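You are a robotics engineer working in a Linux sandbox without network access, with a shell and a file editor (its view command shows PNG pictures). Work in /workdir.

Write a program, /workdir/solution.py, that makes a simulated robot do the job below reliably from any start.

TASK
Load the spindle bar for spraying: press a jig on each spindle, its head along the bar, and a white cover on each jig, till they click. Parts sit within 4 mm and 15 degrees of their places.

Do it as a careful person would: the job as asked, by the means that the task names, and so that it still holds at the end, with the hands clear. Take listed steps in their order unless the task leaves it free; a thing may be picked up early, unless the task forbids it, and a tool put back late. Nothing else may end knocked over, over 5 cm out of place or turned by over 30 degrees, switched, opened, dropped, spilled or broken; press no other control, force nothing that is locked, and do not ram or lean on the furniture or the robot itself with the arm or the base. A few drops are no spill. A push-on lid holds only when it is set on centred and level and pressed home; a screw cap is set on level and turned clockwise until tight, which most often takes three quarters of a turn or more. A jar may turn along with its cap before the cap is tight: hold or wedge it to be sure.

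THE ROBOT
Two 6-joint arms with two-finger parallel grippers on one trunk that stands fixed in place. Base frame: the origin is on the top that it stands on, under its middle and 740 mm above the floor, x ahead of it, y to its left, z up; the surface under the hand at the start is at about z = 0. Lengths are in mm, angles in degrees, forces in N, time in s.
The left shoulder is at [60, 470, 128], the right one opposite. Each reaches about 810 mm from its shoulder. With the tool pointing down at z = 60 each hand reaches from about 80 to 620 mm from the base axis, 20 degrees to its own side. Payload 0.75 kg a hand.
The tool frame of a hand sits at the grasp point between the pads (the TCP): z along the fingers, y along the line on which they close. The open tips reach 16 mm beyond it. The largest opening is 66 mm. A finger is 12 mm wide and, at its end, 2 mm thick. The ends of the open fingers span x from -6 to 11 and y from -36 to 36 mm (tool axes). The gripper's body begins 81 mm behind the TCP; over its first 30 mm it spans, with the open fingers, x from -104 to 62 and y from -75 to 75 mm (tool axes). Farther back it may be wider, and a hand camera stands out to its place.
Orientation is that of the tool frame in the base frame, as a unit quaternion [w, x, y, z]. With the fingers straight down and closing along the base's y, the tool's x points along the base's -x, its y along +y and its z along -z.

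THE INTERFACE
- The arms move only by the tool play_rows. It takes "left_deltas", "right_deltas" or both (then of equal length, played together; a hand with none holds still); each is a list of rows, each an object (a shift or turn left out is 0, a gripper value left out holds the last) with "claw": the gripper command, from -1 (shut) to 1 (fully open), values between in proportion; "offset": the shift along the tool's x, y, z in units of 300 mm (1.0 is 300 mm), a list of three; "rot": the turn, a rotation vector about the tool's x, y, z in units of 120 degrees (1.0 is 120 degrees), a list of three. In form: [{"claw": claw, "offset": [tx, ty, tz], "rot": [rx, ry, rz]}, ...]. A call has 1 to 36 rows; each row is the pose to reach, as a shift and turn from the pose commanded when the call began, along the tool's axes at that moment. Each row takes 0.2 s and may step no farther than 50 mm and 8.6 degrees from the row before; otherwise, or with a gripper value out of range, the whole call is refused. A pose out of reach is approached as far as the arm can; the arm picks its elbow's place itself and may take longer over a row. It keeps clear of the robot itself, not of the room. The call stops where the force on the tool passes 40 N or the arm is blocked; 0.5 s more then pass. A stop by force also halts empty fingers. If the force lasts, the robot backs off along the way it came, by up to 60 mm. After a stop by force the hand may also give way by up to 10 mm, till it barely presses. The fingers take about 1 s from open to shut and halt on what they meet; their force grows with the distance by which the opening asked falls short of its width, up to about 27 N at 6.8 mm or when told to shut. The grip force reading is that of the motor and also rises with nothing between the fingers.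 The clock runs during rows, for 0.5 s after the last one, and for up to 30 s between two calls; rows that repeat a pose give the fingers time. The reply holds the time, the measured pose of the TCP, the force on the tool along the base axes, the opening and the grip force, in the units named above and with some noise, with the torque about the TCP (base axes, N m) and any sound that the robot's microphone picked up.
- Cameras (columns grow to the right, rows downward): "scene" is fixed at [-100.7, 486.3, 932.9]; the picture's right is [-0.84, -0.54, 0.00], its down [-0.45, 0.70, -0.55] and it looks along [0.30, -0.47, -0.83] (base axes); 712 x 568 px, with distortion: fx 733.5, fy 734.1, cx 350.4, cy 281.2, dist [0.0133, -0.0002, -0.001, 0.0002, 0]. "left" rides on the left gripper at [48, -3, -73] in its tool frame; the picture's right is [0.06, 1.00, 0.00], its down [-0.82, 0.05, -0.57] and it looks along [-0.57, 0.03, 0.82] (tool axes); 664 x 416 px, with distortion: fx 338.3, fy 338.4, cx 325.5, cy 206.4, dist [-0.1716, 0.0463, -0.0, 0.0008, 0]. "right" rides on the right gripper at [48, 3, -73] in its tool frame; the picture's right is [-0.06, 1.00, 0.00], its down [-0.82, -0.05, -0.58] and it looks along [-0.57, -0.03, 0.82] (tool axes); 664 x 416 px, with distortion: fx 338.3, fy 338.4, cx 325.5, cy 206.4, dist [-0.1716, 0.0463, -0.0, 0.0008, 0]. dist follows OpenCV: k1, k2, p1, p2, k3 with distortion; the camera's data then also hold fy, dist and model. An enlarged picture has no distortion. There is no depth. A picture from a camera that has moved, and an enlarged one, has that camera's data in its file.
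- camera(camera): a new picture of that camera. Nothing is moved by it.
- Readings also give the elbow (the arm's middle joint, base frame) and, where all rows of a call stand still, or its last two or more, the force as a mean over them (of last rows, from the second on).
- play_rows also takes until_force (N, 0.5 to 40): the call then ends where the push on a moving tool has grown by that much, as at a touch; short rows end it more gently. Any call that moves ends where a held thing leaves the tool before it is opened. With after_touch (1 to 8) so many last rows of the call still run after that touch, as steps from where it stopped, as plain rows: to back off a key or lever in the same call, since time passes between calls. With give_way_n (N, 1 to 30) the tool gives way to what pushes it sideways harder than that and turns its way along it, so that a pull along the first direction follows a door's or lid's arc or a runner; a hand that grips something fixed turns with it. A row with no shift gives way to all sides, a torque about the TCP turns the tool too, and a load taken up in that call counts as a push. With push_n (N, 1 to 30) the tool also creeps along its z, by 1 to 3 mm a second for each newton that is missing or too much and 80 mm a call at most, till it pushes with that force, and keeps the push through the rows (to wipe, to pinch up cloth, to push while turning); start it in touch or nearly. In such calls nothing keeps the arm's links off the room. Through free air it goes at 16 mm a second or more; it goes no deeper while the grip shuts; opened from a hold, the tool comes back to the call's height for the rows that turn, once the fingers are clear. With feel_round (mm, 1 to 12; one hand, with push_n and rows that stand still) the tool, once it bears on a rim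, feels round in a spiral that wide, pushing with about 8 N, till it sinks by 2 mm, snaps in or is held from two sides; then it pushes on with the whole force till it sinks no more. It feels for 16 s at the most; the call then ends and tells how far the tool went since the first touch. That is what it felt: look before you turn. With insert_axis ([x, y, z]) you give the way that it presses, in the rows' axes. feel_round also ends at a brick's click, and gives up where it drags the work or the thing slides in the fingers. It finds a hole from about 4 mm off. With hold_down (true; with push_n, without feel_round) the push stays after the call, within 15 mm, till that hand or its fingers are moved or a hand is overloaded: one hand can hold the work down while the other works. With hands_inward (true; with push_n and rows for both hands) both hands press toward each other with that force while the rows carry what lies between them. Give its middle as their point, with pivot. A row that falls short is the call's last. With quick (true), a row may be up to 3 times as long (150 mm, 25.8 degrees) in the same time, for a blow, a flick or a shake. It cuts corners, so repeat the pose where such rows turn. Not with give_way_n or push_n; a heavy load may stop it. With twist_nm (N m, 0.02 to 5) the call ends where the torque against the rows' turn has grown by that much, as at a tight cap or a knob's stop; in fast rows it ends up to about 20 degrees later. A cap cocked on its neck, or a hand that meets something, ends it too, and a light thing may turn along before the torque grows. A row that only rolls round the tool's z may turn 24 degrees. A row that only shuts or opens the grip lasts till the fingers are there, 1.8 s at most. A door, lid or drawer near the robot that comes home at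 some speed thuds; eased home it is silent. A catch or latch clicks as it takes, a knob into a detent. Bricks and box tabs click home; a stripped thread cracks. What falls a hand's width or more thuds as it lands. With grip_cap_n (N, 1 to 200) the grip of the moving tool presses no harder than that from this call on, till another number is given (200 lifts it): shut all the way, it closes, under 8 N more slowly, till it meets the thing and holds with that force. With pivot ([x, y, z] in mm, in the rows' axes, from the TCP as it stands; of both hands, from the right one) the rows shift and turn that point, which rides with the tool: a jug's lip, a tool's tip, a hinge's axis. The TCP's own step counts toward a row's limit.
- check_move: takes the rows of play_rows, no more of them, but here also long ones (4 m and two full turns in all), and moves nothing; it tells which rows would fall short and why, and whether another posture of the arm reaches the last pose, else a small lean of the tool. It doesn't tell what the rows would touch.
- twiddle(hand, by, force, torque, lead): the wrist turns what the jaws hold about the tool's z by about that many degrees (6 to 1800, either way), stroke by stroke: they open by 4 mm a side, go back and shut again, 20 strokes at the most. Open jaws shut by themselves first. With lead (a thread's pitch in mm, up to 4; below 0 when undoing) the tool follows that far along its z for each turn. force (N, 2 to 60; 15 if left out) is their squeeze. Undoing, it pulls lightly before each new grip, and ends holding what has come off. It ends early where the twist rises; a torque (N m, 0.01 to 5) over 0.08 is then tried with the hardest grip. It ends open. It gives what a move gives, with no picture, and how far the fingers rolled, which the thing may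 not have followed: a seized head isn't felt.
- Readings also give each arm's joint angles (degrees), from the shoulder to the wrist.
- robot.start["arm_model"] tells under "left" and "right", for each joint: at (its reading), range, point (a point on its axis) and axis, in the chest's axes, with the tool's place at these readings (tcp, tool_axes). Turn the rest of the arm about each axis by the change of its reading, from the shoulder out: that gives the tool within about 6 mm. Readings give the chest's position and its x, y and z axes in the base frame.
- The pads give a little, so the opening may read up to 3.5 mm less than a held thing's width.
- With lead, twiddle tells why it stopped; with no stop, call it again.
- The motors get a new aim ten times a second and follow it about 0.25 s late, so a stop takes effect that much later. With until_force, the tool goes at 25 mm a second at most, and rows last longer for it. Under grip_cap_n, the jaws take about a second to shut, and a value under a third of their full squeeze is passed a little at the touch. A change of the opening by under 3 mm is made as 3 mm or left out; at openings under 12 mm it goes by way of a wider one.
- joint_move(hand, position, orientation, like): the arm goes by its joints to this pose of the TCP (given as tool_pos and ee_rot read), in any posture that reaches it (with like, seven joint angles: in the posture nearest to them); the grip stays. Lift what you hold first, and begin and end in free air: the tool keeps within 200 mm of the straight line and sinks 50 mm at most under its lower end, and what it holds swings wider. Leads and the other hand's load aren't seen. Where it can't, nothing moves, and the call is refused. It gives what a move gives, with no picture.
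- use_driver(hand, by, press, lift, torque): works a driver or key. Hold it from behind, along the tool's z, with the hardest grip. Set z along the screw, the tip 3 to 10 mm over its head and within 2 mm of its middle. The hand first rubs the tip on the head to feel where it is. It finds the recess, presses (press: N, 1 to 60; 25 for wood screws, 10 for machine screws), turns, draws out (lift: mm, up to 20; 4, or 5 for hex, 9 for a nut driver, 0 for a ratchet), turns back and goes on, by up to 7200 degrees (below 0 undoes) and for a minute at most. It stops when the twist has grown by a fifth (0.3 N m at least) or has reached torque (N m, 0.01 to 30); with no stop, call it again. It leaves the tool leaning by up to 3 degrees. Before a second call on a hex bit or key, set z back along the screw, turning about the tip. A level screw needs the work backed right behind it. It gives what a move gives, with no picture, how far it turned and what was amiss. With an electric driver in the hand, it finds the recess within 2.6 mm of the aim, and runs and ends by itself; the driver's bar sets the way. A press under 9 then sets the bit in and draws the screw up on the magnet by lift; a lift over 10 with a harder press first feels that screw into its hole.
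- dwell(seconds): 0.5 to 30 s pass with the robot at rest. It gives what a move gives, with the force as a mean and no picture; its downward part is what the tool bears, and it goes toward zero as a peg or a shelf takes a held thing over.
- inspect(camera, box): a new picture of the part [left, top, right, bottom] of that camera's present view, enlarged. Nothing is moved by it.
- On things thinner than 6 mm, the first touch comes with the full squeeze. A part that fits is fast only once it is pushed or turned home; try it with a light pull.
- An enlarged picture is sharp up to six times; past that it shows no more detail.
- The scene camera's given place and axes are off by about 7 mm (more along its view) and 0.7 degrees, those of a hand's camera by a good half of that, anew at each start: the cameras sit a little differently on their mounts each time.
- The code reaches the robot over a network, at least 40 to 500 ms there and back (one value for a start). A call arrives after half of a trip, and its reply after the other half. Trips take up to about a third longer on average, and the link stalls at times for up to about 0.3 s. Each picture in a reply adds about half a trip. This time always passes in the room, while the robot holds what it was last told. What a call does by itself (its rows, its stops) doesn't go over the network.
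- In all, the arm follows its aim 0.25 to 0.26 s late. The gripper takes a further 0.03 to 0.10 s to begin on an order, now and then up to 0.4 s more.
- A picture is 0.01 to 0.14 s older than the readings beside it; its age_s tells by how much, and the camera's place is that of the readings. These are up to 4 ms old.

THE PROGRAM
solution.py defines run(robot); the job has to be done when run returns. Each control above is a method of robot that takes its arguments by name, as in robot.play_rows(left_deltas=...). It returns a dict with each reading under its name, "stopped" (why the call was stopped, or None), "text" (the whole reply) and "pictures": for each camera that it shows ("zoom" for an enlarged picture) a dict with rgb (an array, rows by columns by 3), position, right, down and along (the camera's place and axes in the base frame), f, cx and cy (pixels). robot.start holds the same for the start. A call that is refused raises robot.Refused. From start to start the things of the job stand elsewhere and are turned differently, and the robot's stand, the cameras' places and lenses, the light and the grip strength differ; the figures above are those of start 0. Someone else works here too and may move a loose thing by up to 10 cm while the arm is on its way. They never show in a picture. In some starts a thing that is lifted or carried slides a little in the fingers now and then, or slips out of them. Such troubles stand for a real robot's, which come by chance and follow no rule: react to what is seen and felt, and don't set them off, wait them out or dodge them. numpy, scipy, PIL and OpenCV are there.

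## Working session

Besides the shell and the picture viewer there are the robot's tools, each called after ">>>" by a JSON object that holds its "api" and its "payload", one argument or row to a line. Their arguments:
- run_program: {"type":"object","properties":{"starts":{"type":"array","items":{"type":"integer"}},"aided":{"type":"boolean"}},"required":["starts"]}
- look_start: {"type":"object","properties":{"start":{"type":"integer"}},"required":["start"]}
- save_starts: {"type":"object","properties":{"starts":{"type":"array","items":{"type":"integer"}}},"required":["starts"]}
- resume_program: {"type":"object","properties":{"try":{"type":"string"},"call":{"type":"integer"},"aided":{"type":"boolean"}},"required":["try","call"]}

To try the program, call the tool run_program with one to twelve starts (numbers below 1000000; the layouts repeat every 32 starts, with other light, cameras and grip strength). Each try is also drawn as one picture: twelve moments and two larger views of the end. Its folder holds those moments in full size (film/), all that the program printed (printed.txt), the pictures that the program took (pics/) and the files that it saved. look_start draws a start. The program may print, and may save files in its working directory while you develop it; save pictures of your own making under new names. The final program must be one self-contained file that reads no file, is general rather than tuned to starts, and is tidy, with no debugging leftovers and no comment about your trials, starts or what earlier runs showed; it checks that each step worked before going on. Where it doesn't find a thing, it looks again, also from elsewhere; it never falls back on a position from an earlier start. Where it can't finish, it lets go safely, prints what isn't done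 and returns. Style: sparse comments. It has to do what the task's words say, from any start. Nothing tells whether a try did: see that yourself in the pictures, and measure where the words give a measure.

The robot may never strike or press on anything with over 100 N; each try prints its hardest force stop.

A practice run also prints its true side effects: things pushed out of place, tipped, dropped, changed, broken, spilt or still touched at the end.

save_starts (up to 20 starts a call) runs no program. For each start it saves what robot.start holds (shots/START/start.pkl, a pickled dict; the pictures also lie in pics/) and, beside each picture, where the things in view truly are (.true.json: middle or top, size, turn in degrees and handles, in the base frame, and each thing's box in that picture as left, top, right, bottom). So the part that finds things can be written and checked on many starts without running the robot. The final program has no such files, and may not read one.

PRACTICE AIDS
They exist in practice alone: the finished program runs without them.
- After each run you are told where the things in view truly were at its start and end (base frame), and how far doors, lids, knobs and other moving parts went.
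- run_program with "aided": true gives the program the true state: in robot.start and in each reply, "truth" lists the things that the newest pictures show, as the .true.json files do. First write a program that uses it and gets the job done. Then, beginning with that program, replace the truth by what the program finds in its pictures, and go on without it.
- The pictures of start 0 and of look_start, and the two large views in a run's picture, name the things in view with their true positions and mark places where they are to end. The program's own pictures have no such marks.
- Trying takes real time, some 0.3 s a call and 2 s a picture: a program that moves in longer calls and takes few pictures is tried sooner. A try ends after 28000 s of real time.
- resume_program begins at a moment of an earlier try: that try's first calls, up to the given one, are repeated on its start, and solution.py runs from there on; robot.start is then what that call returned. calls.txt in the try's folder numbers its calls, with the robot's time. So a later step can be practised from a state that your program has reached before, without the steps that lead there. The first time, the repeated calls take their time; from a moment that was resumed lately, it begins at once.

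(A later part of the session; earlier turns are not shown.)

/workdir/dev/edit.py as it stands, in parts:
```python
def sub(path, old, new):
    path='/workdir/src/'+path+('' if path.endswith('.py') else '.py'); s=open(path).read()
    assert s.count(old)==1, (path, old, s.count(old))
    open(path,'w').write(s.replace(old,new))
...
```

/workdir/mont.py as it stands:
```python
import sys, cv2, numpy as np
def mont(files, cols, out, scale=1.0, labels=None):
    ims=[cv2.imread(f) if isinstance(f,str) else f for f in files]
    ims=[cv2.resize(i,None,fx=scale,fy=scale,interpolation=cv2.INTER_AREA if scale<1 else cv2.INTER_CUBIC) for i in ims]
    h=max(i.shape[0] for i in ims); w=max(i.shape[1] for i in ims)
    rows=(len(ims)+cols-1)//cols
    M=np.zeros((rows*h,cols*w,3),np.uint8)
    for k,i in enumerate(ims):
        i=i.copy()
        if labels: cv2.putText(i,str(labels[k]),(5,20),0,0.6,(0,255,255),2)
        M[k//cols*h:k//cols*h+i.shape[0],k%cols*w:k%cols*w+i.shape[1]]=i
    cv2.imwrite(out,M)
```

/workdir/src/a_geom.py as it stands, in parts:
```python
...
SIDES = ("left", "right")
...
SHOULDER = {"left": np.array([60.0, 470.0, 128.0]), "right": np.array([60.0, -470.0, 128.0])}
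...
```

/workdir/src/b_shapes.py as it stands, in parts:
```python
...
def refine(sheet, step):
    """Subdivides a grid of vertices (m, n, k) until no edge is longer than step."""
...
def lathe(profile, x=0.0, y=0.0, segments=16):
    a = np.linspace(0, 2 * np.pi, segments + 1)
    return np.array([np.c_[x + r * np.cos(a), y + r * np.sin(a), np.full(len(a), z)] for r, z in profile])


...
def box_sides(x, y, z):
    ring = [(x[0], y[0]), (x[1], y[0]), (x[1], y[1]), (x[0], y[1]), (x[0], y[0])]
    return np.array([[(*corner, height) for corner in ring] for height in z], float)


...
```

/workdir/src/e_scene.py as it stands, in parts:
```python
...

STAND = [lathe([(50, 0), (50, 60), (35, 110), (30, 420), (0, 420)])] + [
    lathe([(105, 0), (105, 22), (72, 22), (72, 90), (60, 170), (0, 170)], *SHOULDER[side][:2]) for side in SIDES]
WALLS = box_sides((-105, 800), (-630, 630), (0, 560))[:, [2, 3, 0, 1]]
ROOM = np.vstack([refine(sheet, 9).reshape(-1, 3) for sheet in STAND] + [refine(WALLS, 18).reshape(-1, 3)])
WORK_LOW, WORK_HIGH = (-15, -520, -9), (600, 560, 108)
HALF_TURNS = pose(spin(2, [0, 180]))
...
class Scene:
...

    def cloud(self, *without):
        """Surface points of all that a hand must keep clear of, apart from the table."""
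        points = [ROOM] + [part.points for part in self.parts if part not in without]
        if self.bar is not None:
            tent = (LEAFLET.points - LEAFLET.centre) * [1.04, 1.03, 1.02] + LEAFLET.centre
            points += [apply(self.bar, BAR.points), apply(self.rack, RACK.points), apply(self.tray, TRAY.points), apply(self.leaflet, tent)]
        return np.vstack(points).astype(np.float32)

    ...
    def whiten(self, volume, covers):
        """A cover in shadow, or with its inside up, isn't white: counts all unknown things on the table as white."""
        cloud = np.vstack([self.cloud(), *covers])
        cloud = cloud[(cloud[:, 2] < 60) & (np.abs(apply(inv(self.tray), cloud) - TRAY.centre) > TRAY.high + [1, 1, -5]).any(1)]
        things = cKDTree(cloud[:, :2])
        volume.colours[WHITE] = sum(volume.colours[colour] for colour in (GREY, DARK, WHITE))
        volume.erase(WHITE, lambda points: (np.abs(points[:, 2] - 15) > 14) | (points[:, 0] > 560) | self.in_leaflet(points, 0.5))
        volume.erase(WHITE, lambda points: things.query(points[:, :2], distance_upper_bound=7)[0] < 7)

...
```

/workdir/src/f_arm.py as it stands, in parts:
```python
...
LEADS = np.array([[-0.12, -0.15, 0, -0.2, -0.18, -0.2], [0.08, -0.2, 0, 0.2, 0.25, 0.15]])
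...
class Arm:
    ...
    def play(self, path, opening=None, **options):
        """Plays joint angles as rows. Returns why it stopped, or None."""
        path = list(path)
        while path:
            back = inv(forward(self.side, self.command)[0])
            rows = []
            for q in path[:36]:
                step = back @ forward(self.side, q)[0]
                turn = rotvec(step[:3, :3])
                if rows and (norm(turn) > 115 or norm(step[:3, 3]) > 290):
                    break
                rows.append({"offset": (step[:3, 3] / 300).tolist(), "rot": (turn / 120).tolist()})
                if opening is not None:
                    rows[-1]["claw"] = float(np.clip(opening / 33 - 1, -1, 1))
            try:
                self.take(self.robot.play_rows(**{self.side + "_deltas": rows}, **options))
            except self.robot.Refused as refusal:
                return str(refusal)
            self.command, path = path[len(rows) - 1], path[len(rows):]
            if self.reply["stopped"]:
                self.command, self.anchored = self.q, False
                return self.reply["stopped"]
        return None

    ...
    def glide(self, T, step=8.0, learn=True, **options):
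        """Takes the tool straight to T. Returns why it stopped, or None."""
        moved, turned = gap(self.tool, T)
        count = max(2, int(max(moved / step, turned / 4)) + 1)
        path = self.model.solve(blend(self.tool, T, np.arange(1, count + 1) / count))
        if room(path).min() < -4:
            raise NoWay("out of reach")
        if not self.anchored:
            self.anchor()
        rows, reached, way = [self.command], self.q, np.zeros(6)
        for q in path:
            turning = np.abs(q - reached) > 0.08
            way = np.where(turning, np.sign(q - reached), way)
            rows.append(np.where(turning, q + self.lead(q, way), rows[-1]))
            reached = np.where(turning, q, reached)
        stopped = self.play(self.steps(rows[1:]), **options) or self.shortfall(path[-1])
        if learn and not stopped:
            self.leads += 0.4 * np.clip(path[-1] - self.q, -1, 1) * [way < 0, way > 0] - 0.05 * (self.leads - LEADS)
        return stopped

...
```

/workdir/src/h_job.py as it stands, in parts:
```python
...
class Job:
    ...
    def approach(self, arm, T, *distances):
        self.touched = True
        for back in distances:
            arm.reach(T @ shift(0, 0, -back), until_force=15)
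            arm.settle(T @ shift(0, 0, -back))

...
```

```bash
cd /workdir && cat src/c_view.py src/d_fit.py; cat dev/plansim.py
```

```text
# ---------------------------------------------------------------- pictures and calibration

CANVAS = (800, 480)


def camera_pose(picture):
    axes = np.c_[picture["right"], picture["down"], picture["along"]]
    return pose(Rotation.from_matrix(axes).as_matrix(), picture["position"])


class Model:
    """How an arm and its camera truly stand, against what their readings say."""

    # Spread of the errors: six joints, camera turn, camera shift, base tilt, base shift, lens.
    SPREAD = np.array([0.6] * 3 + [3.0] * 3 + [0.3] * 3 + [3.0] * 3 + [0.2] * 2 + [2.0] * 3 + [0.4, 0.7, 0.7])

    def __init__(self, side, start):
        self.side = side
        picture = start["pictures"][side]
        signs = [-1, 1, 1, -1, 1, -1] if side == "left" else 1
        q = np.array(start["arm_model"][side]["at"])[[0, 1, 3, 4, 5, 6]] * signs
        self.given_mount = inv(forward(side, q)[0]) @ camera_pose(picture)
        self.given_f = picture["f"]
        K = np.array([[picture["f"], 0, picture["cx"]], [0, picture.get("fy", picture["f"]), picture["cy"]], [0, 0, 1]])
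        straight = np.array([[picture["f"], 0, CANVAS[0] / 2], [0, picture["f"], CANVAS[1] / 2], [0, 0, 1]])
        self.maps = cv2.initUndistortRectifyMap(K, np.array(picture.get("dist", np.zeros(5))), None, straight, CANVAS, cv2.CV_32FC1)
        height, width = picture["rgb"].shape[:2]
        self.frame = (self.maps[0] > 2) & (self.maps[0] < width - 3) & (self.maps[1] > 2) & (self.maps[1] < height - 3)
        self.level = np.eye(4)
        self.set_errors(np.zeros(len(self.SPREAD)))

    def set_errors(self, e):
        self.errors, self.offsets = e, e[:6]
        self.mount = pose(rot(e[6:9]), e[9:12]) @ self.given_mount
        foot = SHOULDER[self.side] * [1, 1, 0]
        self.base = self.level @ pose(rot([e[12], e[13], 0]), foot + e[14:17]) @ shift(-foot)
        self.f = self.given_f * (1 + e[17] / 100)
        self.centre = np.array(CANVAS) / 2 + e[18:20]

    def tool(self, q):
        return self.base @ forward(self.side, q + self.offsets)[0]

    def solve(self, T):
        return inverse(self.side, inv(self.base) @ T) - self.offsets


class View:
    """An undistorted picture of a hand camera."""

    def __init__(self, picture, model, opening):
        self.model, self.opening = model, opening
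        self.q = inverse(model.side, camera_pose(picture) @ inv(model.given_mount))
        self.rgb = cv2.remap(picture["rgb"], *model.maps, cv2.INTER_CUBIC, borderMode=cv2.BORDER_REPLICATE)
        self.locate()

    def locate(self):
        self.tool = self.model.tool(self.q)
        self.pose = self.tool @ self.model.mount
        self.eye, self.from_base = self.pose[:3, 3], inv(self.pose)
        free = self.model.frame.astype(np.uint8)
        for sign in (-1, 1):
            sections = finger_corners(self.opening, sign, 0.7)[2:]
            for pair in zip(sections, sections[1:]):
                outline = self.project(apply(self.tool, np.vstack(pair)))
                cv2.fillConvexPoly(free, cv2.convexHull(np.int32(np.rint(outline))), 0)
        self.free = cv2.erode(free, np.ones((3, 3), np.uint8))

    def project(self, points):
        local = apply(self.from_base, points)
        return self.model.centre + self.model.f * local[..., :2] / np.maximum(local[..., 2:], 5)

    def hide(self, points):
        """Leaves out the part of the picture that these points span."""
        cv2.fillConvexPoly(self.free, cv2.convexHull(np.int32(np.rint(self.project(points)))), 0)
        self.free = cv2.erode(self.free, np.ones((5, 5), np.uint8))

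    def shows(self, pixels):
        return sample(self.free, pixels, cv2.INTER_NEAREST) > 0


def sample(image, pixels, mode=cv2.INTER_LINEAR):
    """Image values at pixel positions (..., 2); zero outside."""
    flat = np.reshape(pixels, (-1, 2)).astype(np.float32)
    padded = np.zeros((len(flat) // 256 + 1, 256, 2), np.float32)
    padded.reshape(-1, 2)[:len(flat)] = flat
    values = cv2.remap(image, padded, None, mode)
    return values.reshape(-1, *image.shape[2:])[:len(flat)].reshape(np.shape(pixels)[:-1] + image.shape[2:])


def features(view):
    gray = cv2.cvtColor(view.rgb, cv2.COLOR_RGB2GRAY)
    mask = view.free & (cv2.blur(view.rgb.max(2), (5, 5)) > 50)
    keys, desc = cv2.SIFT_create(900, contrastThreshold=0.02).detectAndCompute(gray, mask)
    if len(keys) < 12:
        return np.zeros((0, 2)), None
    return np.array([k.pt for k in keys]) - 0.25, np.sqrt(desc / desc.sum(1, keepdims=True))


def match_views(views):
    """Rows of: view, other view, pixel, other pixel."""
    rows = [np.zeros((0, 6))]
    found = [(k, *features(view)) for k, view in enumerate(views)]
    for (i, at_i, desc_i), (j, at_j, desc_j) in itertools.combinations([f for f in found if len(f[1])], 2):
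        likeness = desc_i @ desc_j.T
        best = likeness.argmax(1)
        second, first = np.partition(likeness, -2, axis=1)[:, -2:].T
        keep = (1 - first < 0.55 * (1 - second)) & (likeness.argmax(0)[best] == np.arange(len(best)))
        if keep.sum() < 12:
            continue
        a, b = at_i[keep], at_j[best[keep]]
        rays = [(at - v.model.centre) / v.model.f for at, v in ((a, views[i]), (b, views[j]))]
        inliers = cv2.findEssentialMat(*rays, np.eye(3), cv2.USAC_DEFAULT, 0.999, 0.004)[1]
        if inliers is not None and inliers.sum() >= 12:
            keep = np.flatnonzero(inliers)
            keep = keep[::1 + len(keep) // 80]
            rows.append(np.c_[np.full(len(keep), i), np.full(len(keep), j), a[keep], b[keep]])
    return np.vstack(rows)


def calibrate(models, views):
    """Fits the arms' errors so that rays to the same features meet. Returns how many do."""
    matches = match_views(views)
    i, j = matches[:, :2].astype(int).T
    q = np.array([v.q for v in views])
    spread = np.tile(Model.SPREAD, len(models))

    def misses(x):
        cameras, lenses = np.zeros((len(views), 4, 4)), np.zeros((len(views), 3))
        for model, errors in zip(models, np.split(x, len(models))):
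            model.set_errors(errors.copy())
            own = np.array([v.model is model for v in views])
            cameras[own], lenses[own] = model.tool(q[own]) @ model.mount, (*model.centre, model.f)
        a, b = (np.einsum("nij,nj->ni", cameras[k, :3, :3], unit(np.c_[at - lenses[k, :2], lenses[k, 2]]))
                for k, at in ((i, matches[:, 2:4]), (j, matches[:, 4:6])))
        baseline = unit(cameras[j, :3, 3] - cameras[i, :3, 3])
        across_a, across_b = np.cross(baseline, a), np.cross(baseline, b)
        return lenses[i, 2] * np.sum(across_a * b, 1) / np.sqrt(np.sum(across_a ** 2 + across_b ** 2, 1) + 1e-9)

    x = np.concatenate([model.errors for model in models])
    for tolerance in (30, 20, 12, 7, 4, 2, 1, 0.7, 0.5, 0.5, 0.5):
        r = misses(x)
        J = np.stack([misses(x + 1e-3 * step) - r for step in np.eye(len(x))], 1) / 1e-3
        weight = (1 + (r / tolerance) ** 2) ** -1.5 / (2 * tolerance) ** 2
        x = x - np.linalg.solve(J.T @ (J * weight[:, None]) + np.diag(spread ** -2), J.T @ (weight * r) + x / spread ** 2)
    agreeing = int(np.sum(np.abs(misses(x)) < 0.7))
    for view in views:
        view.locate()
    return agreeing



# ---------------------------------------------------------------- finding things

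GREEN, ORANGE, GREY, DARK, WHITE, PALE = range(6)


def ramp(value, zero, one):
    return np.clip((value - zero) / (one - zero), 0, 1)


def redness(rgb):
    return (rgb[..., 0] - rgb[..., 1]) / (rgb[..., 0] + rgb[..., 1] + 16)


def colour_classes(view):
    """How much each pixel belongs to each colour; the table's green is the reference."""
    rgb = cv2.GaussianBlur(view.rgb.astype(np.float32), (0, 0), 0.7)
    chroma, green, blue = redness(rgb), rgb[..., 1], rgb[..., 2]
    table = (chroma < -0.24) & (green > blue) & (view.free > 0)
    level, tint = (float(np.median(a[table])) for a in (green, chroma)) if table.sum() > 3000 else (120, -0.31)
    light = rgb.mean(2) / level
    greens, oranges = ramp(chroma, -0.11, -0.2), ramp(chroma, 0.03, 0.13)
    neutral = 1 - greens - oranges
    darks, whites = neutral * ramp(light, 0.8, 0.55), neutral * ramp(light, 1.2, 1.5)
    pale = ramp(chroma, tint + 0.02, tint + 0.08) * ramp(chroma, -0.06, -0.13) * ramp(light, 0.7, 0.85)
    return np.dstack([greens, oranges, neutral - darks - whites, darks, whites, pale])


class Volume:
    """For each cell of a box, the mean colour classes that the views see through it."""

    def __init__(self, views, low, high, cell=3.0):
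        self.low, self.cell = np.array(low, float), cell
        nx, ny, nz = self.size = np.ceil((np.array(high) - self.low) / cell).astype(int) + 1
        total = np.zeros((2, nz, nx, ny, 4), np.float32)
        for view in views:
            free = view.free.astype(np.float32)[..., None]
            layers = np.split(np.dstack([colour_classes(view) * free, free, free]), 2, axis=2)
            K = np.array([[view.model.f, 0, view.model.centre[0]], [0, view.model.f, view.model.centre[1]], [0, 0, 1]])
            P = K @ (view.from_base @ shift(self.low))[:3] * [cell, cell, cell, 1]
            depth = P[2, 0] * np.arange(nx)[:, None] + P[2, 1] * np.arange(ny) + P[2, 3]
            for k in range(nz):
                H = np.c_[P[:, 1], P[:, 0], P[:, 3] + k * P[:, 2]]
                ahead = depth + k * P[2, 2]
                weight = ((ahead > 40) / (ahead ** 2 + 250 ** 2) * 250 ** 2).astype(np.float32)[..., None]
                for half, layer in zip(total, layers):
                    half[k] += weight * cv2.warpPerspective(layer, H, (ny, nx), flags=cv2.INTER_LINEAR | cv2.WARP_INVERSE_MAP)
        self.seen = np.moveaxis(total[1, ..., 3], 0, 2).copy()
        self.colours = [np.moveaxis(total[k // 4, ..., k % 4], 0, 2) / (self.seen + 0.1) for k in range(6)]

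    def centres(self, index):
        return self.low + self.cell * index

    def erase(self, colour, near):
        """Takes a colour out of the cells for which near(points) holds."""
        index = np.argwhere(self.colours[colour] > 0.15)
        self.colours[colour][tuple(index[near(self.centres(index))].T)] = 0

    def search(self, template, seeds, rotations, count):
        """The best distinct poses of a template, a list of (points, weights by colour)."""
        pad = int(max(norm(points, axis=1).max() for points, _ in template) / self.cell) + 2
        reach = np.array([pad, pad, pad if len(rotations) > len(YAWS) else 16])
        low, high = seeds.min(0) - reach, seeds.max(0) + reach + 1
        crop = tuple(slice(max(a, 0), b) for a, b in zip(low, high))
        margins = np.c_[np.maximum(-low, 0), np.maximum(high - self.size, 0)]
        strides = np.array([(high - low)[1] * (high - low)[2], (high - low)[2], 1])
        origins = ((seeds - low) @ strides).astype(np.int32)
        score = np.zeros((len(rotations), len(seeds)), np.float32)
        for points, weights in template:
            field = np.pad(sum(w * self.colours[colour][crop] for colour, w in weights.items()), margins, "edge").ravel()
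            offsets = (np.rint(points @ rotations.swapaxes(1, 2) / self.cell) @ strides).astype(np.int32)
            for row, offset in zip(score, offsets):
                row += field[offset[:, None] + origins].mean(0)
        sample_size = min(4000, score.size - 1)
        rotation, seed = np.nonzero(score >= np.partition(score.ravel(), -sample_size)[-sample_size])
        order = np.argsort(-score[rotation, seed])
        poses, found = pose(rotations[rotation[order]], self.centres(seeds[seed[order]])), []
        while len(poses) and len(found) < count:
            found.append(poses[0])
            moved, turned = gap(poses, poses[0])
            poses = poses[moved / 14 + turned / 40 > 1]
        return found


def outline(shape, T, view, limit=220):
    """Points of a shape's outline that a view shows, with the outward directions there."""
    ray = shape.edge_at - apply(inv(T), view.eye)
    normal = np.cross(ray, shape.edge_along)
    a, b = (np.einsum("ij,ij->i", normal, side) for side in (shape.side_a, shape.side_b))
    pick = np.flatnonzero(a * b > 0)
    pick = pick[view.shows(view.project(apply(T, shape.edge_at[pick])))]
    length = np.cumsum(norm(normal[pick], axis=1) / norm(ray[pick], axis=1))
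    if len(pick):
        pick = pick[np.unique(length // max(2.0, length[-1] / limit), return_index=True)[1]]
    at, ray, normal = shape.edge_at[pick], unit(ray[pick]), -np.sign(a[pick, None]) * unit(normal[pick])
    outer = np.ones(len(at), bool)
    if shape.field is not None:
        keep = ~shape.hides(at + 1.5 * normal, -ray)
        at, ray, normal = at[keep], ray[keep], normal[keep]
        outer = ~shape.hides(at + 1.5 * normal, ray)
    return apply(T, at), normal @ T[:3, :3].T, np.cross(ray, normal) @ T[:3, :3].T, outer


def edge_profiles(shape, T, view, reach):
    """Colour profiles across a shape's outline in a view."""
    at, normal, along, outer = outline(shape, T, view)
    pixels = view.project(at)
    tangent = unit(view.project(at + along) - pixels)
    across = tangent[:, ::-1] * [1, -1]
    scale = np.sum((view.project(at + normal) - pixels) * across, 1)
    across, scale = across * np.sign(scale)[:, None], np.abs(scale) + 1e-6
    step = np.maximum(0.7, reach * scale / 9)
    line = pixels[:, None] + (step[:, None] * np.arange(-11, 12))[..., None] * across[:, None]
    profile = sum(sample(view.rgb, line + k * tangent[:, None]).astype(np.float32) for k in (-1, 0, 1)) / 3
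    return at, normal, outer, scale, step, profile, view.shows(line)


def edge_candidates(profile, shown):
    """Where along each profile there are edges with no table on their inner side, and how sure each one is."""
    rise = norm(profile[:, 2:] - profile[:, :-2], axis=2) / (profile[:, 1:-1].mean(2) + 60)
    before, here, after = rise[:, :-2], rise[:, 1:-1], rise[:, 2:]
    place = np.arange(-9, 10) + 0.5 * (after - before) / np.maximum(2 * here - before - after, 1e-6)
    sure = here ** 2 / (here ** 2 + 0.1 ** 2) * (here >= before) * (here > after) * shown[:, :-4] * shown[:, 4:]
    return place, sure * ramp(redness(profile[:, :-4]), -0.26, -0.17)


def solidity(shape, T, views):
    """Falls to 0 where the table shows in the place of the shape."""
    points = apply(T, shape.points[::len(shape.points) // 100 + 1])
    pixels = [(view, view.project(points)) for view in views]
    colours = np.vstack([sample(view.rgb, at)[view.shows(at)] for view, at in pixels]).astype(np.float32)
    return ramp(np.sum(redness(colours) < -0.2) / (len(colours) + 1), 0.35, 0.07)


LOOSE, CLOSE, UPRIGHT = (20, 20, 20, 15, 15, 15), (4, 4, 4, 3, 3, 3), (0.3, 0.3, 5, 10, 10, 3)
LIKELY, SURE, PLAIN = 0.34, 0.42, 0.52       # scores of a fit


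def fit(shape, T, views, spread=LOOSE, reaches=(7, 4, 2.5)):
    """Moves a shape until its outline lies on the pictures' edges. Returns the pose and the share that does.

    spread tells how far the first guess may be off: turns about, and shifts along, the shape's own axes.
    """
    if not views:
        return T, 0.0
    middle, start = shift(shape.centre), T
    stiffness = np.diag(np.array(spread, float) ** -2)
    for reach in reaches:
        at, normal, outer, scale, step, profile, shown = (
            np.concatenate(column) for column in zip(*(edge_profiles(shape, T, view, reach) for view in views)))
        if outer.sum() < 15:
            return T, 0.0
        place, sure = edge_candidates(profile, shown)
        place = place * (step / scale)[:, None]
        arm, normal = apply(inv(T @ middle), at), normal @ T[:3, :3]
        J = np.c_[np.radians(np.cross(arm, normal)), normal]
        so_far = inv(start @ middle) @ T @ middle
        so_far = np.r_[rotvec(so_far[:3, :3]), so_far[:3, 3]]
        noise = (0.7 / scale) ** 2 + 0.5 ** 2
        x, rows = np.zeros(6), np.arange(len(at))
        for width in reach * np.array([0.55, 0.45, 0.35, 0.28, 0.2, 0.15]):
            miss = place - (J @ x)[:, None]
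            likely = sure * np.exp(-0.5 * miss ** 2 / (noise + width ** 2)[:, None])
            best = likely.argmax(1)
            weight = likely[rows, best] * np.where(outer, 0.25, 0.1) / (noise + 0.3 * width ** 2)
            x += np.linalg.solve(J.T @ (J * weight[:, None]) + stiffness,
                                 J.T @ (weight * miss[rows, best]) - stiffness @ (so_far + x))
        T = T @ middle @ pose(rot(x[:3]), x[3:]) @ inv(middle)
    agree = (sure * np.exp(-0.5 * (place - (J @ x)[:, None]) ** 2 / (1.5 * noise)[:, None])).max(1)
    score = np.average(agree, weights=np.where(outer, 1, 0.3) * np.minimum(scale, 1.5))
    return T, float(score if shape.field is None else score * solidity(shape, T, views))


def best_views(shape, T, views, count=8):
    points = apply(T, shape.points[::len(shape.points) // 60])
    merit = [view.shows(view.project(points)).mean() ** 2 / np.median(norm(points - view.eye, axis=1)) for view in views]
    return [views[k] for k in np.argsort(merit)[::-1][:count] if merit[k] > 0.1 * max(merit)]


def rim(x, y, z):
    return refine(box_sides((-x, x), (-y, y), (z, z)), max(x, y) / 6)[0]


def all_rotations(directions=240, rolls=16):
    k = np.arange(directions) + 0.5
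    tilts = spin(2, 137.508 * k) @ spin(1, np.degrees(np.arccos(1 - 2 * k / directions)))
    return (tilts[:, None] @ spin(2, np.arange(rolls) * 360 / rolls)).reshape(-1, 3, 3)


ROTATIONS, YAWS = all_rotations(), spin(2, np.arange(0, 360, 2))

BAR.template = [(grid(np.linspace(-268, 268, 15), [-18, 0, 18], [16]), {GREY: 1, PALE: -1}),
                (rim(283, 33, 16), {GREY: -1}), (grid(PINS, [0], [24, 36]), {DARK: 1})]
RACK.template = [(rim(128, 14, 30), {WHITE: 1}), (rim(142, 27, 30), {WHITE: -1}), (grid(HOLES, [0], [30]), {DARK: 0.5})]
TRAY.template = [(rim(82, 60, 7), {PALE: 1}), (rim(95, 73, 7), {PALE: -1})]
LEAFLET.template = [(grid(np.linspace(-203, 203, 15), [-7, -30], [3]), {WHITE: 1, GREEN: -0.5}),
                    (grid(np.linspace(-203, 203, 15), [6], [0]), {WHITE: -1, GREEN: 0.5}),
                    (grid([-204, 204], [-6, -12], [0]), {GREEN: -0.5}), (grid([-217, 217], [-4, -10], [0]), {GREEN: 0.5})]

# A part's template is centred on its anchor, a point that shows its colour from all sides.
JIG.colour, JIG.anchor, JIG.halo, JIG.flatness = ORANGE, np.array([0, 4.7, 55]), 8, 0.02
JIG.template = [(grid([0], [0], [3, 9, 15, 21, 27]), {DARK: 1, GREY: 0.4}),
                (np.array([(0, 0, 42), (0, 2.5, 48), (0, 4.7, 55), (0, 7, 62), (0, 9, 69)]), {ORANGE: 1}),
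                (grid([-27, -14, 14, 27], [9], [72]), {ORANGE: 0.6, GREY: 0.2}),
                (grid([-28, -14, 14, 28], [-6, 7], [84, 95]), {ORANGE: 0.8, GREY: 0.8}),
                (np.vstack([grid([-13, 13], [3], [45, 58]), grid([-26, 26], [8], [60]), grid([-40, 40], [4], [75, 90])]), {ORANGE: -1})]
JIG.twins = pose(spin(2, [0, 180]))
COVER.colour, COVER.anchor, COVER.halo, COVER.flatness = WHITE, np.zeros(3), 13, 0.05
COVER.template = [(np.vstack([grid([-30, -15, 0, 15, 30], [-11, 11], [-9, 6]), grid([-30, -15, 0, 15, 30], [0], [13])]), {WHITE: 1, GREY: 0.5, GREEN: -1}),
                  (np.vstack([grid([-24, 0, 24], [-20, 20], [0]), grid([-24, 0, 24], [0], [-22, 22]), grid([-43, 43], [-6, 6], [0])]), {WHITE: -1})]
COVER.twins = pose(spin(0, [0, 90, 180, 270]))


def find_fixture(shape, volume, colour, height, rises=(0,), rotations=YAWS[:90], where=None):
    """The pose of a thing that stands on the table and shows this colour above its origin."""
    floor = int(round(-volume.low[2] / volume.cell))
    layer = ndimage.uniform_filter(volume.colours[colour][:, :, floor + int(height / volume.cell)], 5)
    if where is not None:
        layer = layer * where(volume.centres(grid(*map(range, layer.shape), [floor]))).reshape(layer.shape)
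    cells = np.argwhere(layer >= max(0.35 * layer.max(), np.quantile(layer, 0.8)))
    seeds = np.vstack([np.c_[cells, np.full(len(cells), floor + rise)] for rise in rises])
    return volume.search(shape.template, seeds, rotations, 1)[0]


def nearest_rest(shape, T):
    return max(shape.rests[:, 1], key=lambda rest: rest[2, :3] @ T[2, :3])


def flatten(shape, T):
    """The nearest pose in which the part lies flat, with the spread that is left to it."""
    centre = apply(T, shape.centre)
    rest = nearest_rest(shape, T)
    up = T[:3, :3] @ rest[2, :3]
    R = rot(unit(np.cross(up, UP)) * angle_between(up, UP)) @ T[:3, :3]
    level = np.abs(rest[2, :3]) > 0.9
    return pose(R, centre - R @ shape.centre), np.r_[np.where(level, 20, 0.7), np.full(3, 10)]


def refit(shape, T, views, loyalty=0.04):
    """Fits a part near T and in its look-alike poses. Lying flat is preferred, and T's own way up by loyalty."""
    found = []
    for twin, bonus in zip(shape.twins, (loyalty, 0, 0, 0)):
        loose, score = fit(shape, T @ twin, views)
        flat, spread = flatten(shape, loose)
        flat, flat_score = fit(shape, flat, views, spread)
        found += [(score + bonus, loose, score), (flat_score + bonus + shape.flatness, flat, flat_score)]
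    return max(found, key=lambda option: option[0])[1:]


def best_fit(shape, guesses, views, spread=LOOSE, count=10):
    near = best_views(shape, guesses[0], views, count)
    return max((fit(shape, guess, near, spread) for guess in guesses), key=lambda found: found[1])


def overlap(shape, A, B):
    return np.mean(shape.distance(apply(inv(A) @ B, shape.points)) < 2.5)


def find_parts(shape, volume, views, wanted, found=()):
    """Poses and scores of loose parts, found one colour blob after the other."""
    found = list(found)
    template = [(points - shape.anchor, weights) for points, weights in shape.template]
    for _ in range(2 * (wanted - len(found)) + 6):
        blobs = ndimage.uniform_filter(volume.colours[shape.colour], 3)
        peak = np.array(np.unravel_index(blobs.argmax(), blobs.shape))
        if blobs.max() < 0.3 or sum(score > PLAIN for _, score in found) >= wanted:
            break
        seeds = np.argwhere(blobs > 0.5 * blobs.max())
        seeds = seeds[norm(seeds - peak, axis=1) < 45 / volume.cell]
        seeds = seeds[np.argsort(-blobs[tuple(seeds.T)])[:1200:2]]
        guesses = [T @ shift(-shape.anchor) for T in volume.search(template, seeds, ROTATIONS, 10)]
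        T = best_fit(shape, guesses, views, count=8)[0]
        T, score = refit(shape, T, best_views(shape, T, views, 10), 0)
        rivals = [other for other in found if overlap(shape, T, other[0]) > (0.3 if score > SURE else 0.15)]
        if score > LIKELY and all(score > other[1] + 0.02 for other in rivals):
            found = [other for other in found if all(other is not rival for rival in rivals)] + [(T, score)]
            volume.erase(shape.colour, lambda points: shape.distance(apply(inv(T), points)) < shape.halo)
        else:
            volume.erase(shape.colour, lambda points: norm(points - volume.centres(peak), axis=1) < 25)
    return sorted(found, key=lambda part: -part[1])[:wanted]
exec(open('/workdir/dev/load.py').read())
def cached(s):
    c=pickle.load(open(f'/workdir/cache/{s}.pkl','rb')); scene=Scene(); rob=types.SimpleNamespace(start=startof(s))
    arms=[Arm(rob,x,scene) for x in SIDES]
    scene.bar,scene.rack,scene.tray,scene.leaflet=c['fix']; scene.parts=[Part(JIG if j else COVER,T,sc) for (j,T),sc in zip(c['parts'],c['scores'])]
    for a in arms: a.model.level=c['level']; a.model.set_errors(c['errors'][a.side])
    for p in scene.parts: p.lay()
    return scene,arms
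def gname(T): return f"tip{np.round(apply(T,FINGER_TIP)).astype(int)} a{np.round(T[:3,2],1)} x{np.round(T[:3,0],1)}"
def _go(self,*corners,opening=None):
    self.q=corners[-1]; self.opening=opening or self.opening
Arm.go=_go
def act(m,arms,scene):
    bad=[]; arm=m.arm
    def tr(a,q,o,tag):
        try: a.travel(q,o); return True
        except NoWay:
            if tag: bad.append(tag); a.q=q
    for a in arms:
        if a is not arm and np.abs(a.q-PARK).max()>5: tr(a,PARK,None,'park')
    T=m.part.pose@m.in_part; o=crowding(T,m.width,scene.cloud(m.part))[1]
    if not any(tr(arm,arm.model.solve(T@pose(spin(2,r),(0,0,-b))),66,None) for b in (80,55) for r in sorted((-90,90,-55,55),key=lambda r:abs(arm.model.solve(T)[5]-r)-3*abs(r))): bad.append('aside')
    tr(arm,arm.model.solve(T@shift(0,0,-STANDOFF)),o,'in')
    arm.q=arm.model.solve(raised(T,LIFT)); arm.opening=m.width; arm.held=m.part,inv(m.in_part)
    tr(arm,arm.model.solve(raised(m.goal,LIFT+5)@m.in_part),None,'carry'); arm.held=None
    arm.q=arm.model.solve(m.goal@m.in_part@shift(0,0,-STANDOFF)); arm.opening=m.width+(26 if m.pin is None else 12)
    return bad
if __name__=='__main__':
  for s in map(int,sys.argv[2:]):
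    scene,arms=cached(s); out=[]; T0=time.time()
    for a in arms:
        try: a.park()
        except NoWay: out.append('!!PARK')
    for it in range(40):
        if not scene.open_pins(COVER): break
        t=time.time(); m=next_move(scene,arms)
        if m.part is None: out.append('STUCK'+str([('JC'[p.shape is COVER],p.centre.round().astype(int).tolist()) for p in scene.parts if p.pin is None])); break
        k='JC'[m.part.shape is COVER]; pick=crowding(m.part.pose@m.in_part,m.width,scene.cloud(m.part)); bad=act(m,arms,scene)
        if sys.argv[1]=="v": print(s,k,m.width,m.arm.side[0],m.part.centre.round(),'->',m.pin if m.rest is None else (m.rest[:2,3].round(),m.goal[2,2].round(2)),f'{m.cost:.1f} pick {pick[0]:.1f}',gname(m.in_part),f'{time.time()-t:.1f}s',bad)
        out.append(f"{k}{"sh"[m.width in (28.5,31.1)] if m.pin is None else m.pin}:{m.cost:.0f}"+(f'({pick[0]:.0f})' if pick[0]>6 else '')+''.join('!'+b for b in bad))
        m.part.pose=m.goal if m.rest is None else m.rest; m.part.pin=m.pin; m.part.moves+=1; m.part.score=1
    print(s,len(out),' '.join(out),f'{time.time()-T0:.0f}s',flush=True)
```

```bash
cd /workdir && ls runs | tail -15; grep -h -o "[a-z ]*out of reach[^']*" runs/02[0-3]_*/log.txt | sort | uniq -c | sort -rn | head; grep -c "out of reach" runs/01[89]*/log.txt runs/02*/log.txt; cat exp/end.py | head -70
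```

```text
019_start1
019_start14
019_start22
019_start25
019_start5
020_start33
020_start37
020_start47
020_start52
020_start54
021_start15
021_start3
022_start3
022_start47
023_start3
      2 right hand out of reach, approached as far as the arm can: row 1 (row 1: the arm would meet the robot
      2 left hand out of reach, approached as far as the arm can: row 3 (row 3: the arm would meet the robot
      1 right hand out of reach, approached as far as the arm can: row 11 (row 11: the arm would meet the robot
      1 left hand out of reach, approached as far as the arm can: row 5 (row 5: the arm would meet the robot
      1 left hand out of reach, approached as far as the arm can: row 2 (row 2: the arm would meet the robot
      1 left hand out of reach, approached as far as the arm can: row 1 (row 1: the arm would meet the robot
      1  out of reach
runs/018_start0/log.txt:0
runs/018_start2/log.txt:0
runs/018_start3/log.txt:0
runs/018_start7/log.txt:0
runs/019_start1/log.txt:0
runs/019_start14/log.txt:0
runs/019_start22/log.txt:0
runs/019_start25/log.txt:0
runs/019_start5/log.txt:0
runs/020_start33/log.txt:0
runs/020_start37/log.txt:2
runs/020_start47/log.txt:0
runs/020_start52/log.txt:0
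runs/020_start54/log.txt:5
runs/021_start15/log.txt:1
runs/021_start3/log.txt:1
runs/022_start3/log.txt:0
runs/022_start47/log.txt:0
runs/023_start3/log.txt:0

def cover_grasps():
    for x, lean in itertools.product((0, -12, 12), (-60, -45, -30, -15, 0, 15, 30, 45, 60)):
        cost = abs(x) / 8 + abs(lean) / 30
        for depth, extra in ((9, 0), (4, 1)):
            yield from grasp_rows(COVER, (x, 0, 2), spin(1, 180), lean, depth, 24.2, cost + extra, True)
            yield from grasp_rows(COVER, (x, 0, -4), np.eye(3), lean, depth, 24.2, cost + extra, False)
        for sign, (roll, depth, width, extra) in itertools.product((-1, 1), [(90, 6, 29, 0)]):
            frame = spin(0, sign * roll) @ spin(1, 180)
            yield from grasp_rows(COVER, (x, 0, 1), frame, lean, depth, width, cost + extra + abs(lean) / 20, False)
COVER.grasps = Grasps(cover_grasps())
ENDS = [pose(spin(1, s * 90), (0, 0, 36.1)) for s in (-1, 1)]
COVER.rests = np.array([[rest] * 2 for rest in (STANDING, *LYING.values(), ON_CROWN, *ENDS)])
NAMES = ['STAND', 'LIE', 'LIE', 'CROWN', 'END', 'END']

def run(robot):
    job = Job(robot); job.survey(); scene = job.scene
    n = 0
    covers = [p for p in scene.of(COVER) if p.centre[2] < 13]
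    for part in covers:
        for want in ('END', 'CROWN', 'END', 'LIE', 'END', 'STAND'):
            COVER.rest_costs = [0 if name == want else 1e4 for name in NAMES]
            part.moves = 0
            move = Planner(scene, job.arms, COVER).staged(part, np.zeros(6))
            log('WANT', want, round(move.cost, 1))
            if move.cost > 200: break
            try:
                job.carry_out(move); n += 1
                arm = move.arm
                view = arm.look()
                found, score = refit(COVER, part.pose, [view])
                log(' RESULT', want, diff(part.pose, found), round(score, 2)); shot(view, [(COVER, part.pose)], tag=want)
                if score < 0.5 or COVER.displacement(part.pose, found) > 12: break
            except Trouble as t:
                log('TROUBLE', t); job.free_hands(False); break
        if n > 14: break
```

```bash
cd /workdir && cat dev/edit.py dev/load.py lg.sh; cat exp/selfcol.py; cat runs/023*/log.txt | cut -c1-400 | head -50
```

```text
def sub(path, old, new):
    path='/workdir/src/'+path+('' if path.endswith('.py') else '.py'); s=open(path).read()
    assert s.count(old)==1, (path, old, s.count(old))
    open(path,'w').write(s.replace(old,new))
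def between(path, a, b, new):
    path='/workdir/src/'+path+('' if path.endswith('.py') else '.py'); s=open(path).read()
    assert s.count(a)==1, (path, a, s.count(a))
    i=s.index(a); j=s.index(b,i+1) if b else len(s)
    open(path,'w').write(s[:i]+new+s[j:])
import pickle,time,sys,glob,json,os
for _f in sorted(glob.glob('/workdir/src/[a-y]_*.py')): exec(compile(open(_f).read(),_f,'exec'))
np.set_printoptions(precision=2,suppress=True,linewidth=200)
sys.path.insert(0,'/workdir')
from mont import mont
def startof(s): return pickle.load(open(f'/workdir/shots/{s}/start.pkl','rb'))
def survey(path):
    start,log=pickle.load(open(path+'/log.pkl','rb'))
    models={s:Model(s,start) for s in SIDES}
    views=[View(p,models[s],o) for s,p,o,t in log]
    return start,log,models,views
def bgr(a): return np.ascontiguousarray(a[...,::-1])
def surveyed(s):
    path=sorted(glob.glob(f'/workdir/runs/00[89]_start{s}')+glob.glob(f'/workdir/runs/01[67]_start{s}'))[-1]
    start,log,models,views=survey(path)
    if os.path.exists(path+'/cal.pkl'):
        for m,e in zip(models.values(),pickle.load(open(path+'/cal.pkl','rb'))): m.set_errors(e)
        for v in views: v.locate()
    else:
        n=calibrate(list(models.values()),views); print(s,'calibrated',n)
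        pickle.dump([m.errors for m in models.values()],open(path+'/cal.pkl','wb'))
    truth={}
    for *_,t in log:
        for o in t or []: truth[(o['name'],*np.round(o['centre']))]=o
    return models,views,list(truth.values())
STARTS=[0,1,2,5,7,8,13,14,20,25,27]
def overlay(shape,T,view,rad=None,size=300,others=(),plainim=False):
    c=view.project(apply(T,shape.centre)); d=norm(view.eye-apply(T,shape.centre)); r=(rad or shape.radius*1.1)*view.model.f/d; k=size/(2*r)
    M=np.array([[k,0,size/2-k*c[0]],[0,k,size/2-k*c[1]]])
    im=cv2.warpAffine(bgr(view.rgb),M,(size,size),flags=cv2.INTER_CUBIC)
    if plainim: return im
    for sh,TT in [(shape,T),*others]:
        at,n,al,outer=outline(sh,TT,view,600)
        for p,o in zip(view.project(at)@M[:,:2].T+M[:,2],outer): cv2.circle(im,(int(p[0]*16),int(p[1]*16)),10,(0,255,255) if o else (255,255,0),-1,cv2.LINE_AA,4)
    return im
def volume(s,views):
    f=f'/tmp/vol{s}.pkl'
    if os.path.exists(f): return pickle.load(open(f,'rb'))
    V=Volume(views,WORK_LOW,WORK_HIGH); pickle.dump(V,open(f,'wb')); return V
import types
def zoomviews(path='/workdir/runs/006_start2',s=2):
    models,_,truth=surveyed(s); out={}
    L=[e for e in pickle.load(open(path+'/log.pkl','rb')) if e[0]=='pic']
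    for k,e in enumerate(L):
        if e[2] is None: 
            base=View(e[3],models[e[1]],66.); continue
        p=e[3]; v=View.__new__(View); v.rgb=p['rgb']
        v.pose=base.pose@inv(camera_pose(L[k-1][3]))@camera_pose(p); v.eye=v.pose[:3,3]; v.from_base=inv(v.pose)
        v.model=types.SimpleNamespace(f=p['f']*base.model.f/base.model.given_f,centre=np.array([p['cx'],p['cy']]))
        yy,xx=np.mgrid[:v.rgb.shape[0],:v.rgb.shape[1]]
        P=apply(v.pose,np.c_[(np.c_[xx.ravel(),yy.ravel()]-v.model.centre)/v.model.f*100,np.full(xx.size,100)])
        v.free=base.shows(base.project(P)).reshape(xx.shape).astype(np.uint8); out[k]=v
    return out
log=lambda *a:None
diff=lambda A,B:np.r_[(inv(A)@B)[:3,3],rotvec((inv(A)@B)[:3,:3])]
#!/bin/bash
# lg.sh RUN START pattern-to-drop
cut -c1-${W:-175} runs/$(printf %03d $1)_start$2/log.txt | grep -v -E "^   F|^  spindle|${3:-zzzz}"

def run(robot):
    scene = Scene(); rng = np.random.default_rng(1); out = []
    arms = [Arm(robot, s, scene) for s in SIDES]
    for a in arms: a.go(PARK)
    stand = np.vstack([refine(s, 5).reshape(-1, 3) for s in STAND]).astype(np.float32)
    for arm in arms:
        n = 0
        while n < 330:
            c = np.array([0, 0]) if n % 2 else SHOULDER[arm.side][:2]
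            r, t = rng.uniform(60, 190) + 60 * (n % 2 == 0), rng.uniform(-2, 2)
            p = np.r_[c + r * np.array([np.cos(t), np.sin(t)]), rng.choice([5, 20, 60, 110])]
            T = pose(spin(2, rng.uniform(0, 360)) @ spin(1, 180 + rng.uniform(0, 55)) @ spin(2, rng.uniform(0, 360)), p) @ shift(-FINGER_TIP)
            q = inverse(arm.side, T)
            if p[0] < 0 or room(q, EASY_LIMITS) < 0 or table_clearance(T, 40) < 1: continue
            cl = clearance(T, 40, stand, limit=70.0)
            if not 0 < cl < 70: continue
            back = inv(forward(arm.side, arm.command)[0]); rows = []
            up = q - [0, 12, 15, 0, 0, 0]
            for k in list(np.linspace(arm.command, up, 5)[1:]) + [q]:
                step = back @ forward(arm.side, k)[0]
                rows.append({"offset": (step[:3, 3] / 300).tolist(), "rot": (rotvec(step[:3, :3]) / 120).tolist()})
            try: text = robot.check_move(**{arm.side + '_deltas': rows})['text']
            except robot.Refused as e: text = 'REFUSED ' + str(e)
            out.append((arm.side, T, q, cl, text)); n += 1
    pickle.dump(out, open('self.pkl', 'wb'))
```

```bash
cd /workdir && cp -r src old/src_023 && grep -h "out of reach" runs/020_start54/log.txt | cut -c1-500 | head -3; python - <<'E'
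import sys; sys.path.insert(0,'/workdir/dev')
from edit import *
sub('e_scene','''STAND = [lathe([(50, 0), (50, 60), (35, 110), (30, 420), (0, 420)])] + [
    lathe([(105, 0), (105, 22), (72, 22), (72, 90), (60, 170), (0, 170)], *SHOULDER[side][:2]) for side in SIDES]
WALLS = box_sides((-105, 800), (-630, 630), (0, 560))[:, [2, 3, 0, 1]]
ROOM = np.vstack([refine(sheet, 9).reshape(-1, 3) for sheet in STAND] + [refine(WALLS, 18).reshape(-1, 3)])
''','''def body(stand, shoulder):
    sheets = [lathe(stand)] + [lathe(shoulder, *SHOULDER[side][:2]) for side in SIDES]
    return np.vstack([refine(sheet, 9).reshape(-1, 3) for sheet in sheets])


BODY = body([(50, 0), (50, 60), (35, 110), (30, 420), (0, 420)], [(105, 0), (105, 22), (72, 22), (72, 90), (60, 170), (0, 170)])
# The robot keeps its hands at some distance from its own body.
KEEP_OUT = body([(58, 0), (58, 55), (40, 110), (33, 420), (0, 420)],
                [(130, 0), (128, 35), (112, 75), (85, 110), (66, 150), (60, 170), (0, 170)])
WALLS = refine(box_sides((-105, 800), (-630, 630), (0, 560))[:, [2, 3, 0, 1]], 18).reshape(-1, 3)
''')
sub('e_scene','''    def cloud(self, *without):
        """Surface points of all that a hand must keep clear of, apart from the table."""
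        points = [ROOM] + [part''','''    def cloud(self, *without, robot=KEEP_OUT):
        """Surface points of all that a hand must keep clear of, apart from the table."""
        points = [robot, WALLS] + [part''')
sub('e_scene','np.vstack([self.cloud(), *covers])','np.vstack([self.cloud(robot=BODY), *covers])')
sub('f_arm','''            if self.reply["stopped"]:
                self.command, self.anchored = self.q, False
                return self.reply["stopped"]
''','''            stopped = self.reply["stopped"] or ("hand out of reach" in self.reply["text"] and "the hand can't get there")
            if stopped:
                self.command, self.anchored = self.q, False
                return stopped
''')
sub('f_arm','''        if learn and not stopped:
            self.leads += 0.4 * np.clip(path[-1] - self.q, -1, 1) * [way < 0, way > 0] - 0.05 * (self.leads - LEADS)
''','''        if learn and not stopped and np.abs(path[-1] - self.q).max() < 2.5:
            self.leads += 0.4 * np.clip(path[-1] - self.q, -1, 1) * [way < 0, way > 0] - 0.05 * (self.leads - LEADS)
            self.leads = np.clip(self.leads, LEADS - 1.2, LEADS + 1.2)
''')
sub('h_job','until_force=15','until_force=25')
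E
sed -n 1,14p src/e_scene.py; grep -h "short" runs/020_start3[37]/log.txt runs/021*/log.txt | cut -c1-330 | head -20
```

```text
[76][77]   short 10.2 0.2 [ 0.  -1.7  0.   1.6  1.6 -1.7] ['clock: 1190.6', "left hand out of reach, approached as far as the arm can: row 5 (row 5: the arm would meet the robot's body; short by 9.0 mm and 0.0 degrees)"]
   short 10.3 0.2 [ 0.1 -1.7 -0.   1.4  1.6 -1.4] ['clock: 1191.6', "left hand out of reach, approached as far as the arm can: row 2 (row 2: the arm would meet the robot's body; short by 3.0 mm and 0.0 degrees)"]
   short 16.3 0.5 [ 0.7 -2.8  0.5  1.5  2.7 -1. ] ['clock: 1196.4', "left hand out of reach, approached as far as the arm can: row 1 (row 1: the arm would meet the robot's body; short by 3.0 mm and 0.0 degrees)"]


# ---------------------------------------------------------------- the scene

def body(stand, shoulder):
    sheets = [lathe(stand)] + [lathe(shoulder, *SHOULDER[side][:2]) for side in SIDES]
    return np.vstack([refine(sheet, 9).reshape(-1, 3) for sheet in sheets])


BODY = body([(50, 0), (50, 60), (35, 110), (30, 420), (0, 420)], [(105, 0), (105, 22), (72, 22), (72, 90), (60, 170), (0, 170)])
# The robot keeps its hands at some distance from its own body.
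KEEP_OUT = body([(58, 0), (58, 55), (40, 110), (33, 420), (0, 420)],
                [(130, 0), (128, 35), (112, 75), (85, 110), (66, 150), (60, 170), (0, 170)])
WALLS = refine(box_sides((-105, 800), (-630, 630), (0, 560))[:, [2, 3, 0, 1]], 18).reshape(-1, 3)
   short 8.4 1.1 [ 0.2 -0.7 -0.  -0.6  0.1 -0.7] ['clock: 420.9']
   short 10.9 1.2 [ 0.1 -0.8 -0.2 -0.6  0.6 -0.8] ['clock: 431.1']
   short 10.9 1.4 [ 0.1 -0.7 -0.3 -0.8  0.6 -0.7] ['clock: 441.4']
   short 10.4 1.2 [ 0.1 -0.8 -0.2  0.8  0.2  0.5] ['clock: 869.0']
   short 8.5 1.2 [ 0.   0.5 -2.3  0.2  0.7 -0. ] ['clock: 1893.1']
[128]   short 9.6 1.6 [ 0.1  0.2  0.6  1.3  0.3 -0.9] ['clock: 2891.2']
[129]   short 9.0 1.7 [-0.1 -0.3  1.1  1.1 -0.9 -0.9] ['clock: 2893.5']
   short 8.7 1.5 [ 0.1 -0.   1.  -0.7  0.   1. ] ['clock: 3018.2']
   short 11.5 2.5 [-0.2  2.9 -3.5  0.1  2.   2. ] ['clock: 3127.1']
   short 8.2 1.3 [ 0.1  0.1  0.9 -0.5  0.1  0.4] ['clock: 3207.2']
   short 8.9 1.6 [-0.2  0.3  0.7 -0.3  0.6  0. ] ['clock: 3394.7']
   short 9.1 1.6 [-0.2  0.1  1.1 -0.2 -0.1  0.6] ['clock: 3541.8']
   short 9.5 2.2 [ 0.1  1.7 -0.3 -0.   0.6  0.7] ['clock: 4366.2']
   short 7.7 2.6 [-1.2  0.5 -2.1  4.7 -0.1 -2.9] ['clock: 4371.3']
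   short 8.5 1.2 [-1.2  1.3 -1.9  1.8  1.2 -1. ] ['clock: 4374.5']
   short 9.6 2.5 [-1.8  0.4 -1.7  2.7  0.4 -1.2] ['clock: 4395.9']
   short 9.5 1.3 [-0.9  1.2 -1.3  0.2  0.5  0.9] ['clock: 4399.3']
   short 8.4 1.8 [-0.2  1.5 -0.4  0.8  0.5  0.4] ['clock: 4508.3']
   short 11.1 2.7 [ 0.3  1.4  0.3 -0.2  0.3  1.7] ['clock: 4511.3']
   short 8.4 2.5 [-1.3  1.  -1.8  3.8 -0.9 -1.9] ['clock: 4516.9']
```

```bash
cd /workdir && grep -h -B3 -A4 "out of reach" runs/020_start37/log.txt runs/021*/log.txt | cut -c1-330 | head -50; head -5 runs/020_start37/calls.txt; grep -c "out of reach" runs/020*/calls.txt
```

```text
 examine 2 [ 0.8 -0.5  0.5  0.4  0.1 -0.1] [ 0.2 -0.8 -0.4 -0.2  0.2 -0.2] 0.93
[104][105] grasp [-0.5 -0.  -0.6 -0.1  0.   0.1] [-0.1  0.4  1.4] opening 33.3 32.5 [ 0.2  0.1 -0.1 -0.2  0.1  0.2] [-0.2 -0.1  3. ]
  leave [-0.3 -0.3  0.9] 2.7
   short 50.0 0.0 [  2.7  13.5   1.3   5.6 -13.8  -6.9] ['clock: 2676.0', "right hand out of reach, approached as far as the arm can: row 1 (row 1: the arm would meet the robot's body; short by 9.0 mm and 0.0 degrees)", 'hardest press of base, trunk or arm so far: 43 N', 'stops so far: 1']
TROUBLE Trouble the arm fell short
  leave [-0.3 -0.3  0.9] 2.7
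   short 48.4 0.3 [  2.7  13.1   1.3   5.2 -13.3  -6.4] ['clock: 2679.7', "right hand out of reach, approached as far as the arm can: row 1 (row 1: the arm would meet the robot's body; short by 5.0 mm and 0.0 degrees)", 'hardest press of base, trunk or arm so far: 43 N', 'stops so far: 1']
 REPLAN (array([ 360., -360.]), array([0. , 0.4, 0.9])) 6.8
 in hand [-0.2 -0.2  2.   2.3 -0.8  0.1] 0.82 0.82 33.3
[106]   !! right [] stopped in row 4 (right hand): the held thing left the tool; the commanded pose is now the measured one 2692.0
TROUBLE Trouble stopped in row 4 (right hand): the held thing left the tool; the commanded pose is now the measured one
--
[70]WANT CROWN 37.5
MOVE left cover [199.9  40.1  36.1] (array([200.,  40.]), array([ 0.,  0., -1.])) 37.5 tip[-9  0  2] a[0.5 0.  0.9] x[ 0.9  0.  -0.5] 36.2 756.9
 examine 2 [ 0.   0.9  0.2  3.3 -0.3 -0.3] [ 0.2 -0.1  2.3  2.7  0.4  0.1] 0.75
[71][72]TROUBLE out of reach
WANT END 13.4
MOVE left cover [269.5  29.6  12.1] (array([360., 120.]), array([1., 0., 0.])) 13.4 tip[-2 -3  1] a[-0.5 -0.9 -0. ] x[-0.9  0.5  0. ] 41.0 786.1
 examine 2 [ 0.4  1.3 -0.2  0.1 -0.1  0.7] [ 0.2  0.1 -0.2  1.6 -0.2  2.2] 0.94
[73][74] grasp [ 0.2 -0.2 -0.8  0.1  0.   0. ] [ 0.7  0.5 -2.9] opening 29.2 29 [ 0.5 -0.3 -1.9  0.3 -0.2  0.1] [ 0.7 -2.  -0.3]
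--
 RESULT CROWN [ 6.7 -1.2  1.2 12.5 -3.3  2.4] 0.34
[64]WANT END 26.7
MOVE right cover [ 195.6 -280.    12.1] (array([ 200., -320.]), array([1., 0., 0.])) 26.7 tip[10 -2  1] a[-0.7 -0.7 -0. ] x[ 0.7 -0.7 -0. ] 36.0 736.0
   short 5.0 22.0 [  1.7  -0.1  -0.2   1.3   1.9 -21.6] ['clock: 747.1', "right hand out of reach, approached as far as the arm can: row 11 (row 11: the arm would meet the robot's body; short by 3.0 mm and 6.0 degrees)"]
TROUBLE the arm fell short
1 1.0 s joint_move
2 4.0 s play_rows
3 5.3 s joint_move
4 7.9 s play_rows
5 10.7 s play_rows
runs/020_start33/calls.txt:0
runs/020_start37/calls.txt:0
runs/020_start47/calls.txt:0
runs/020_start52/calls.txt:0
runs/020_start54/calls.txt:0
```

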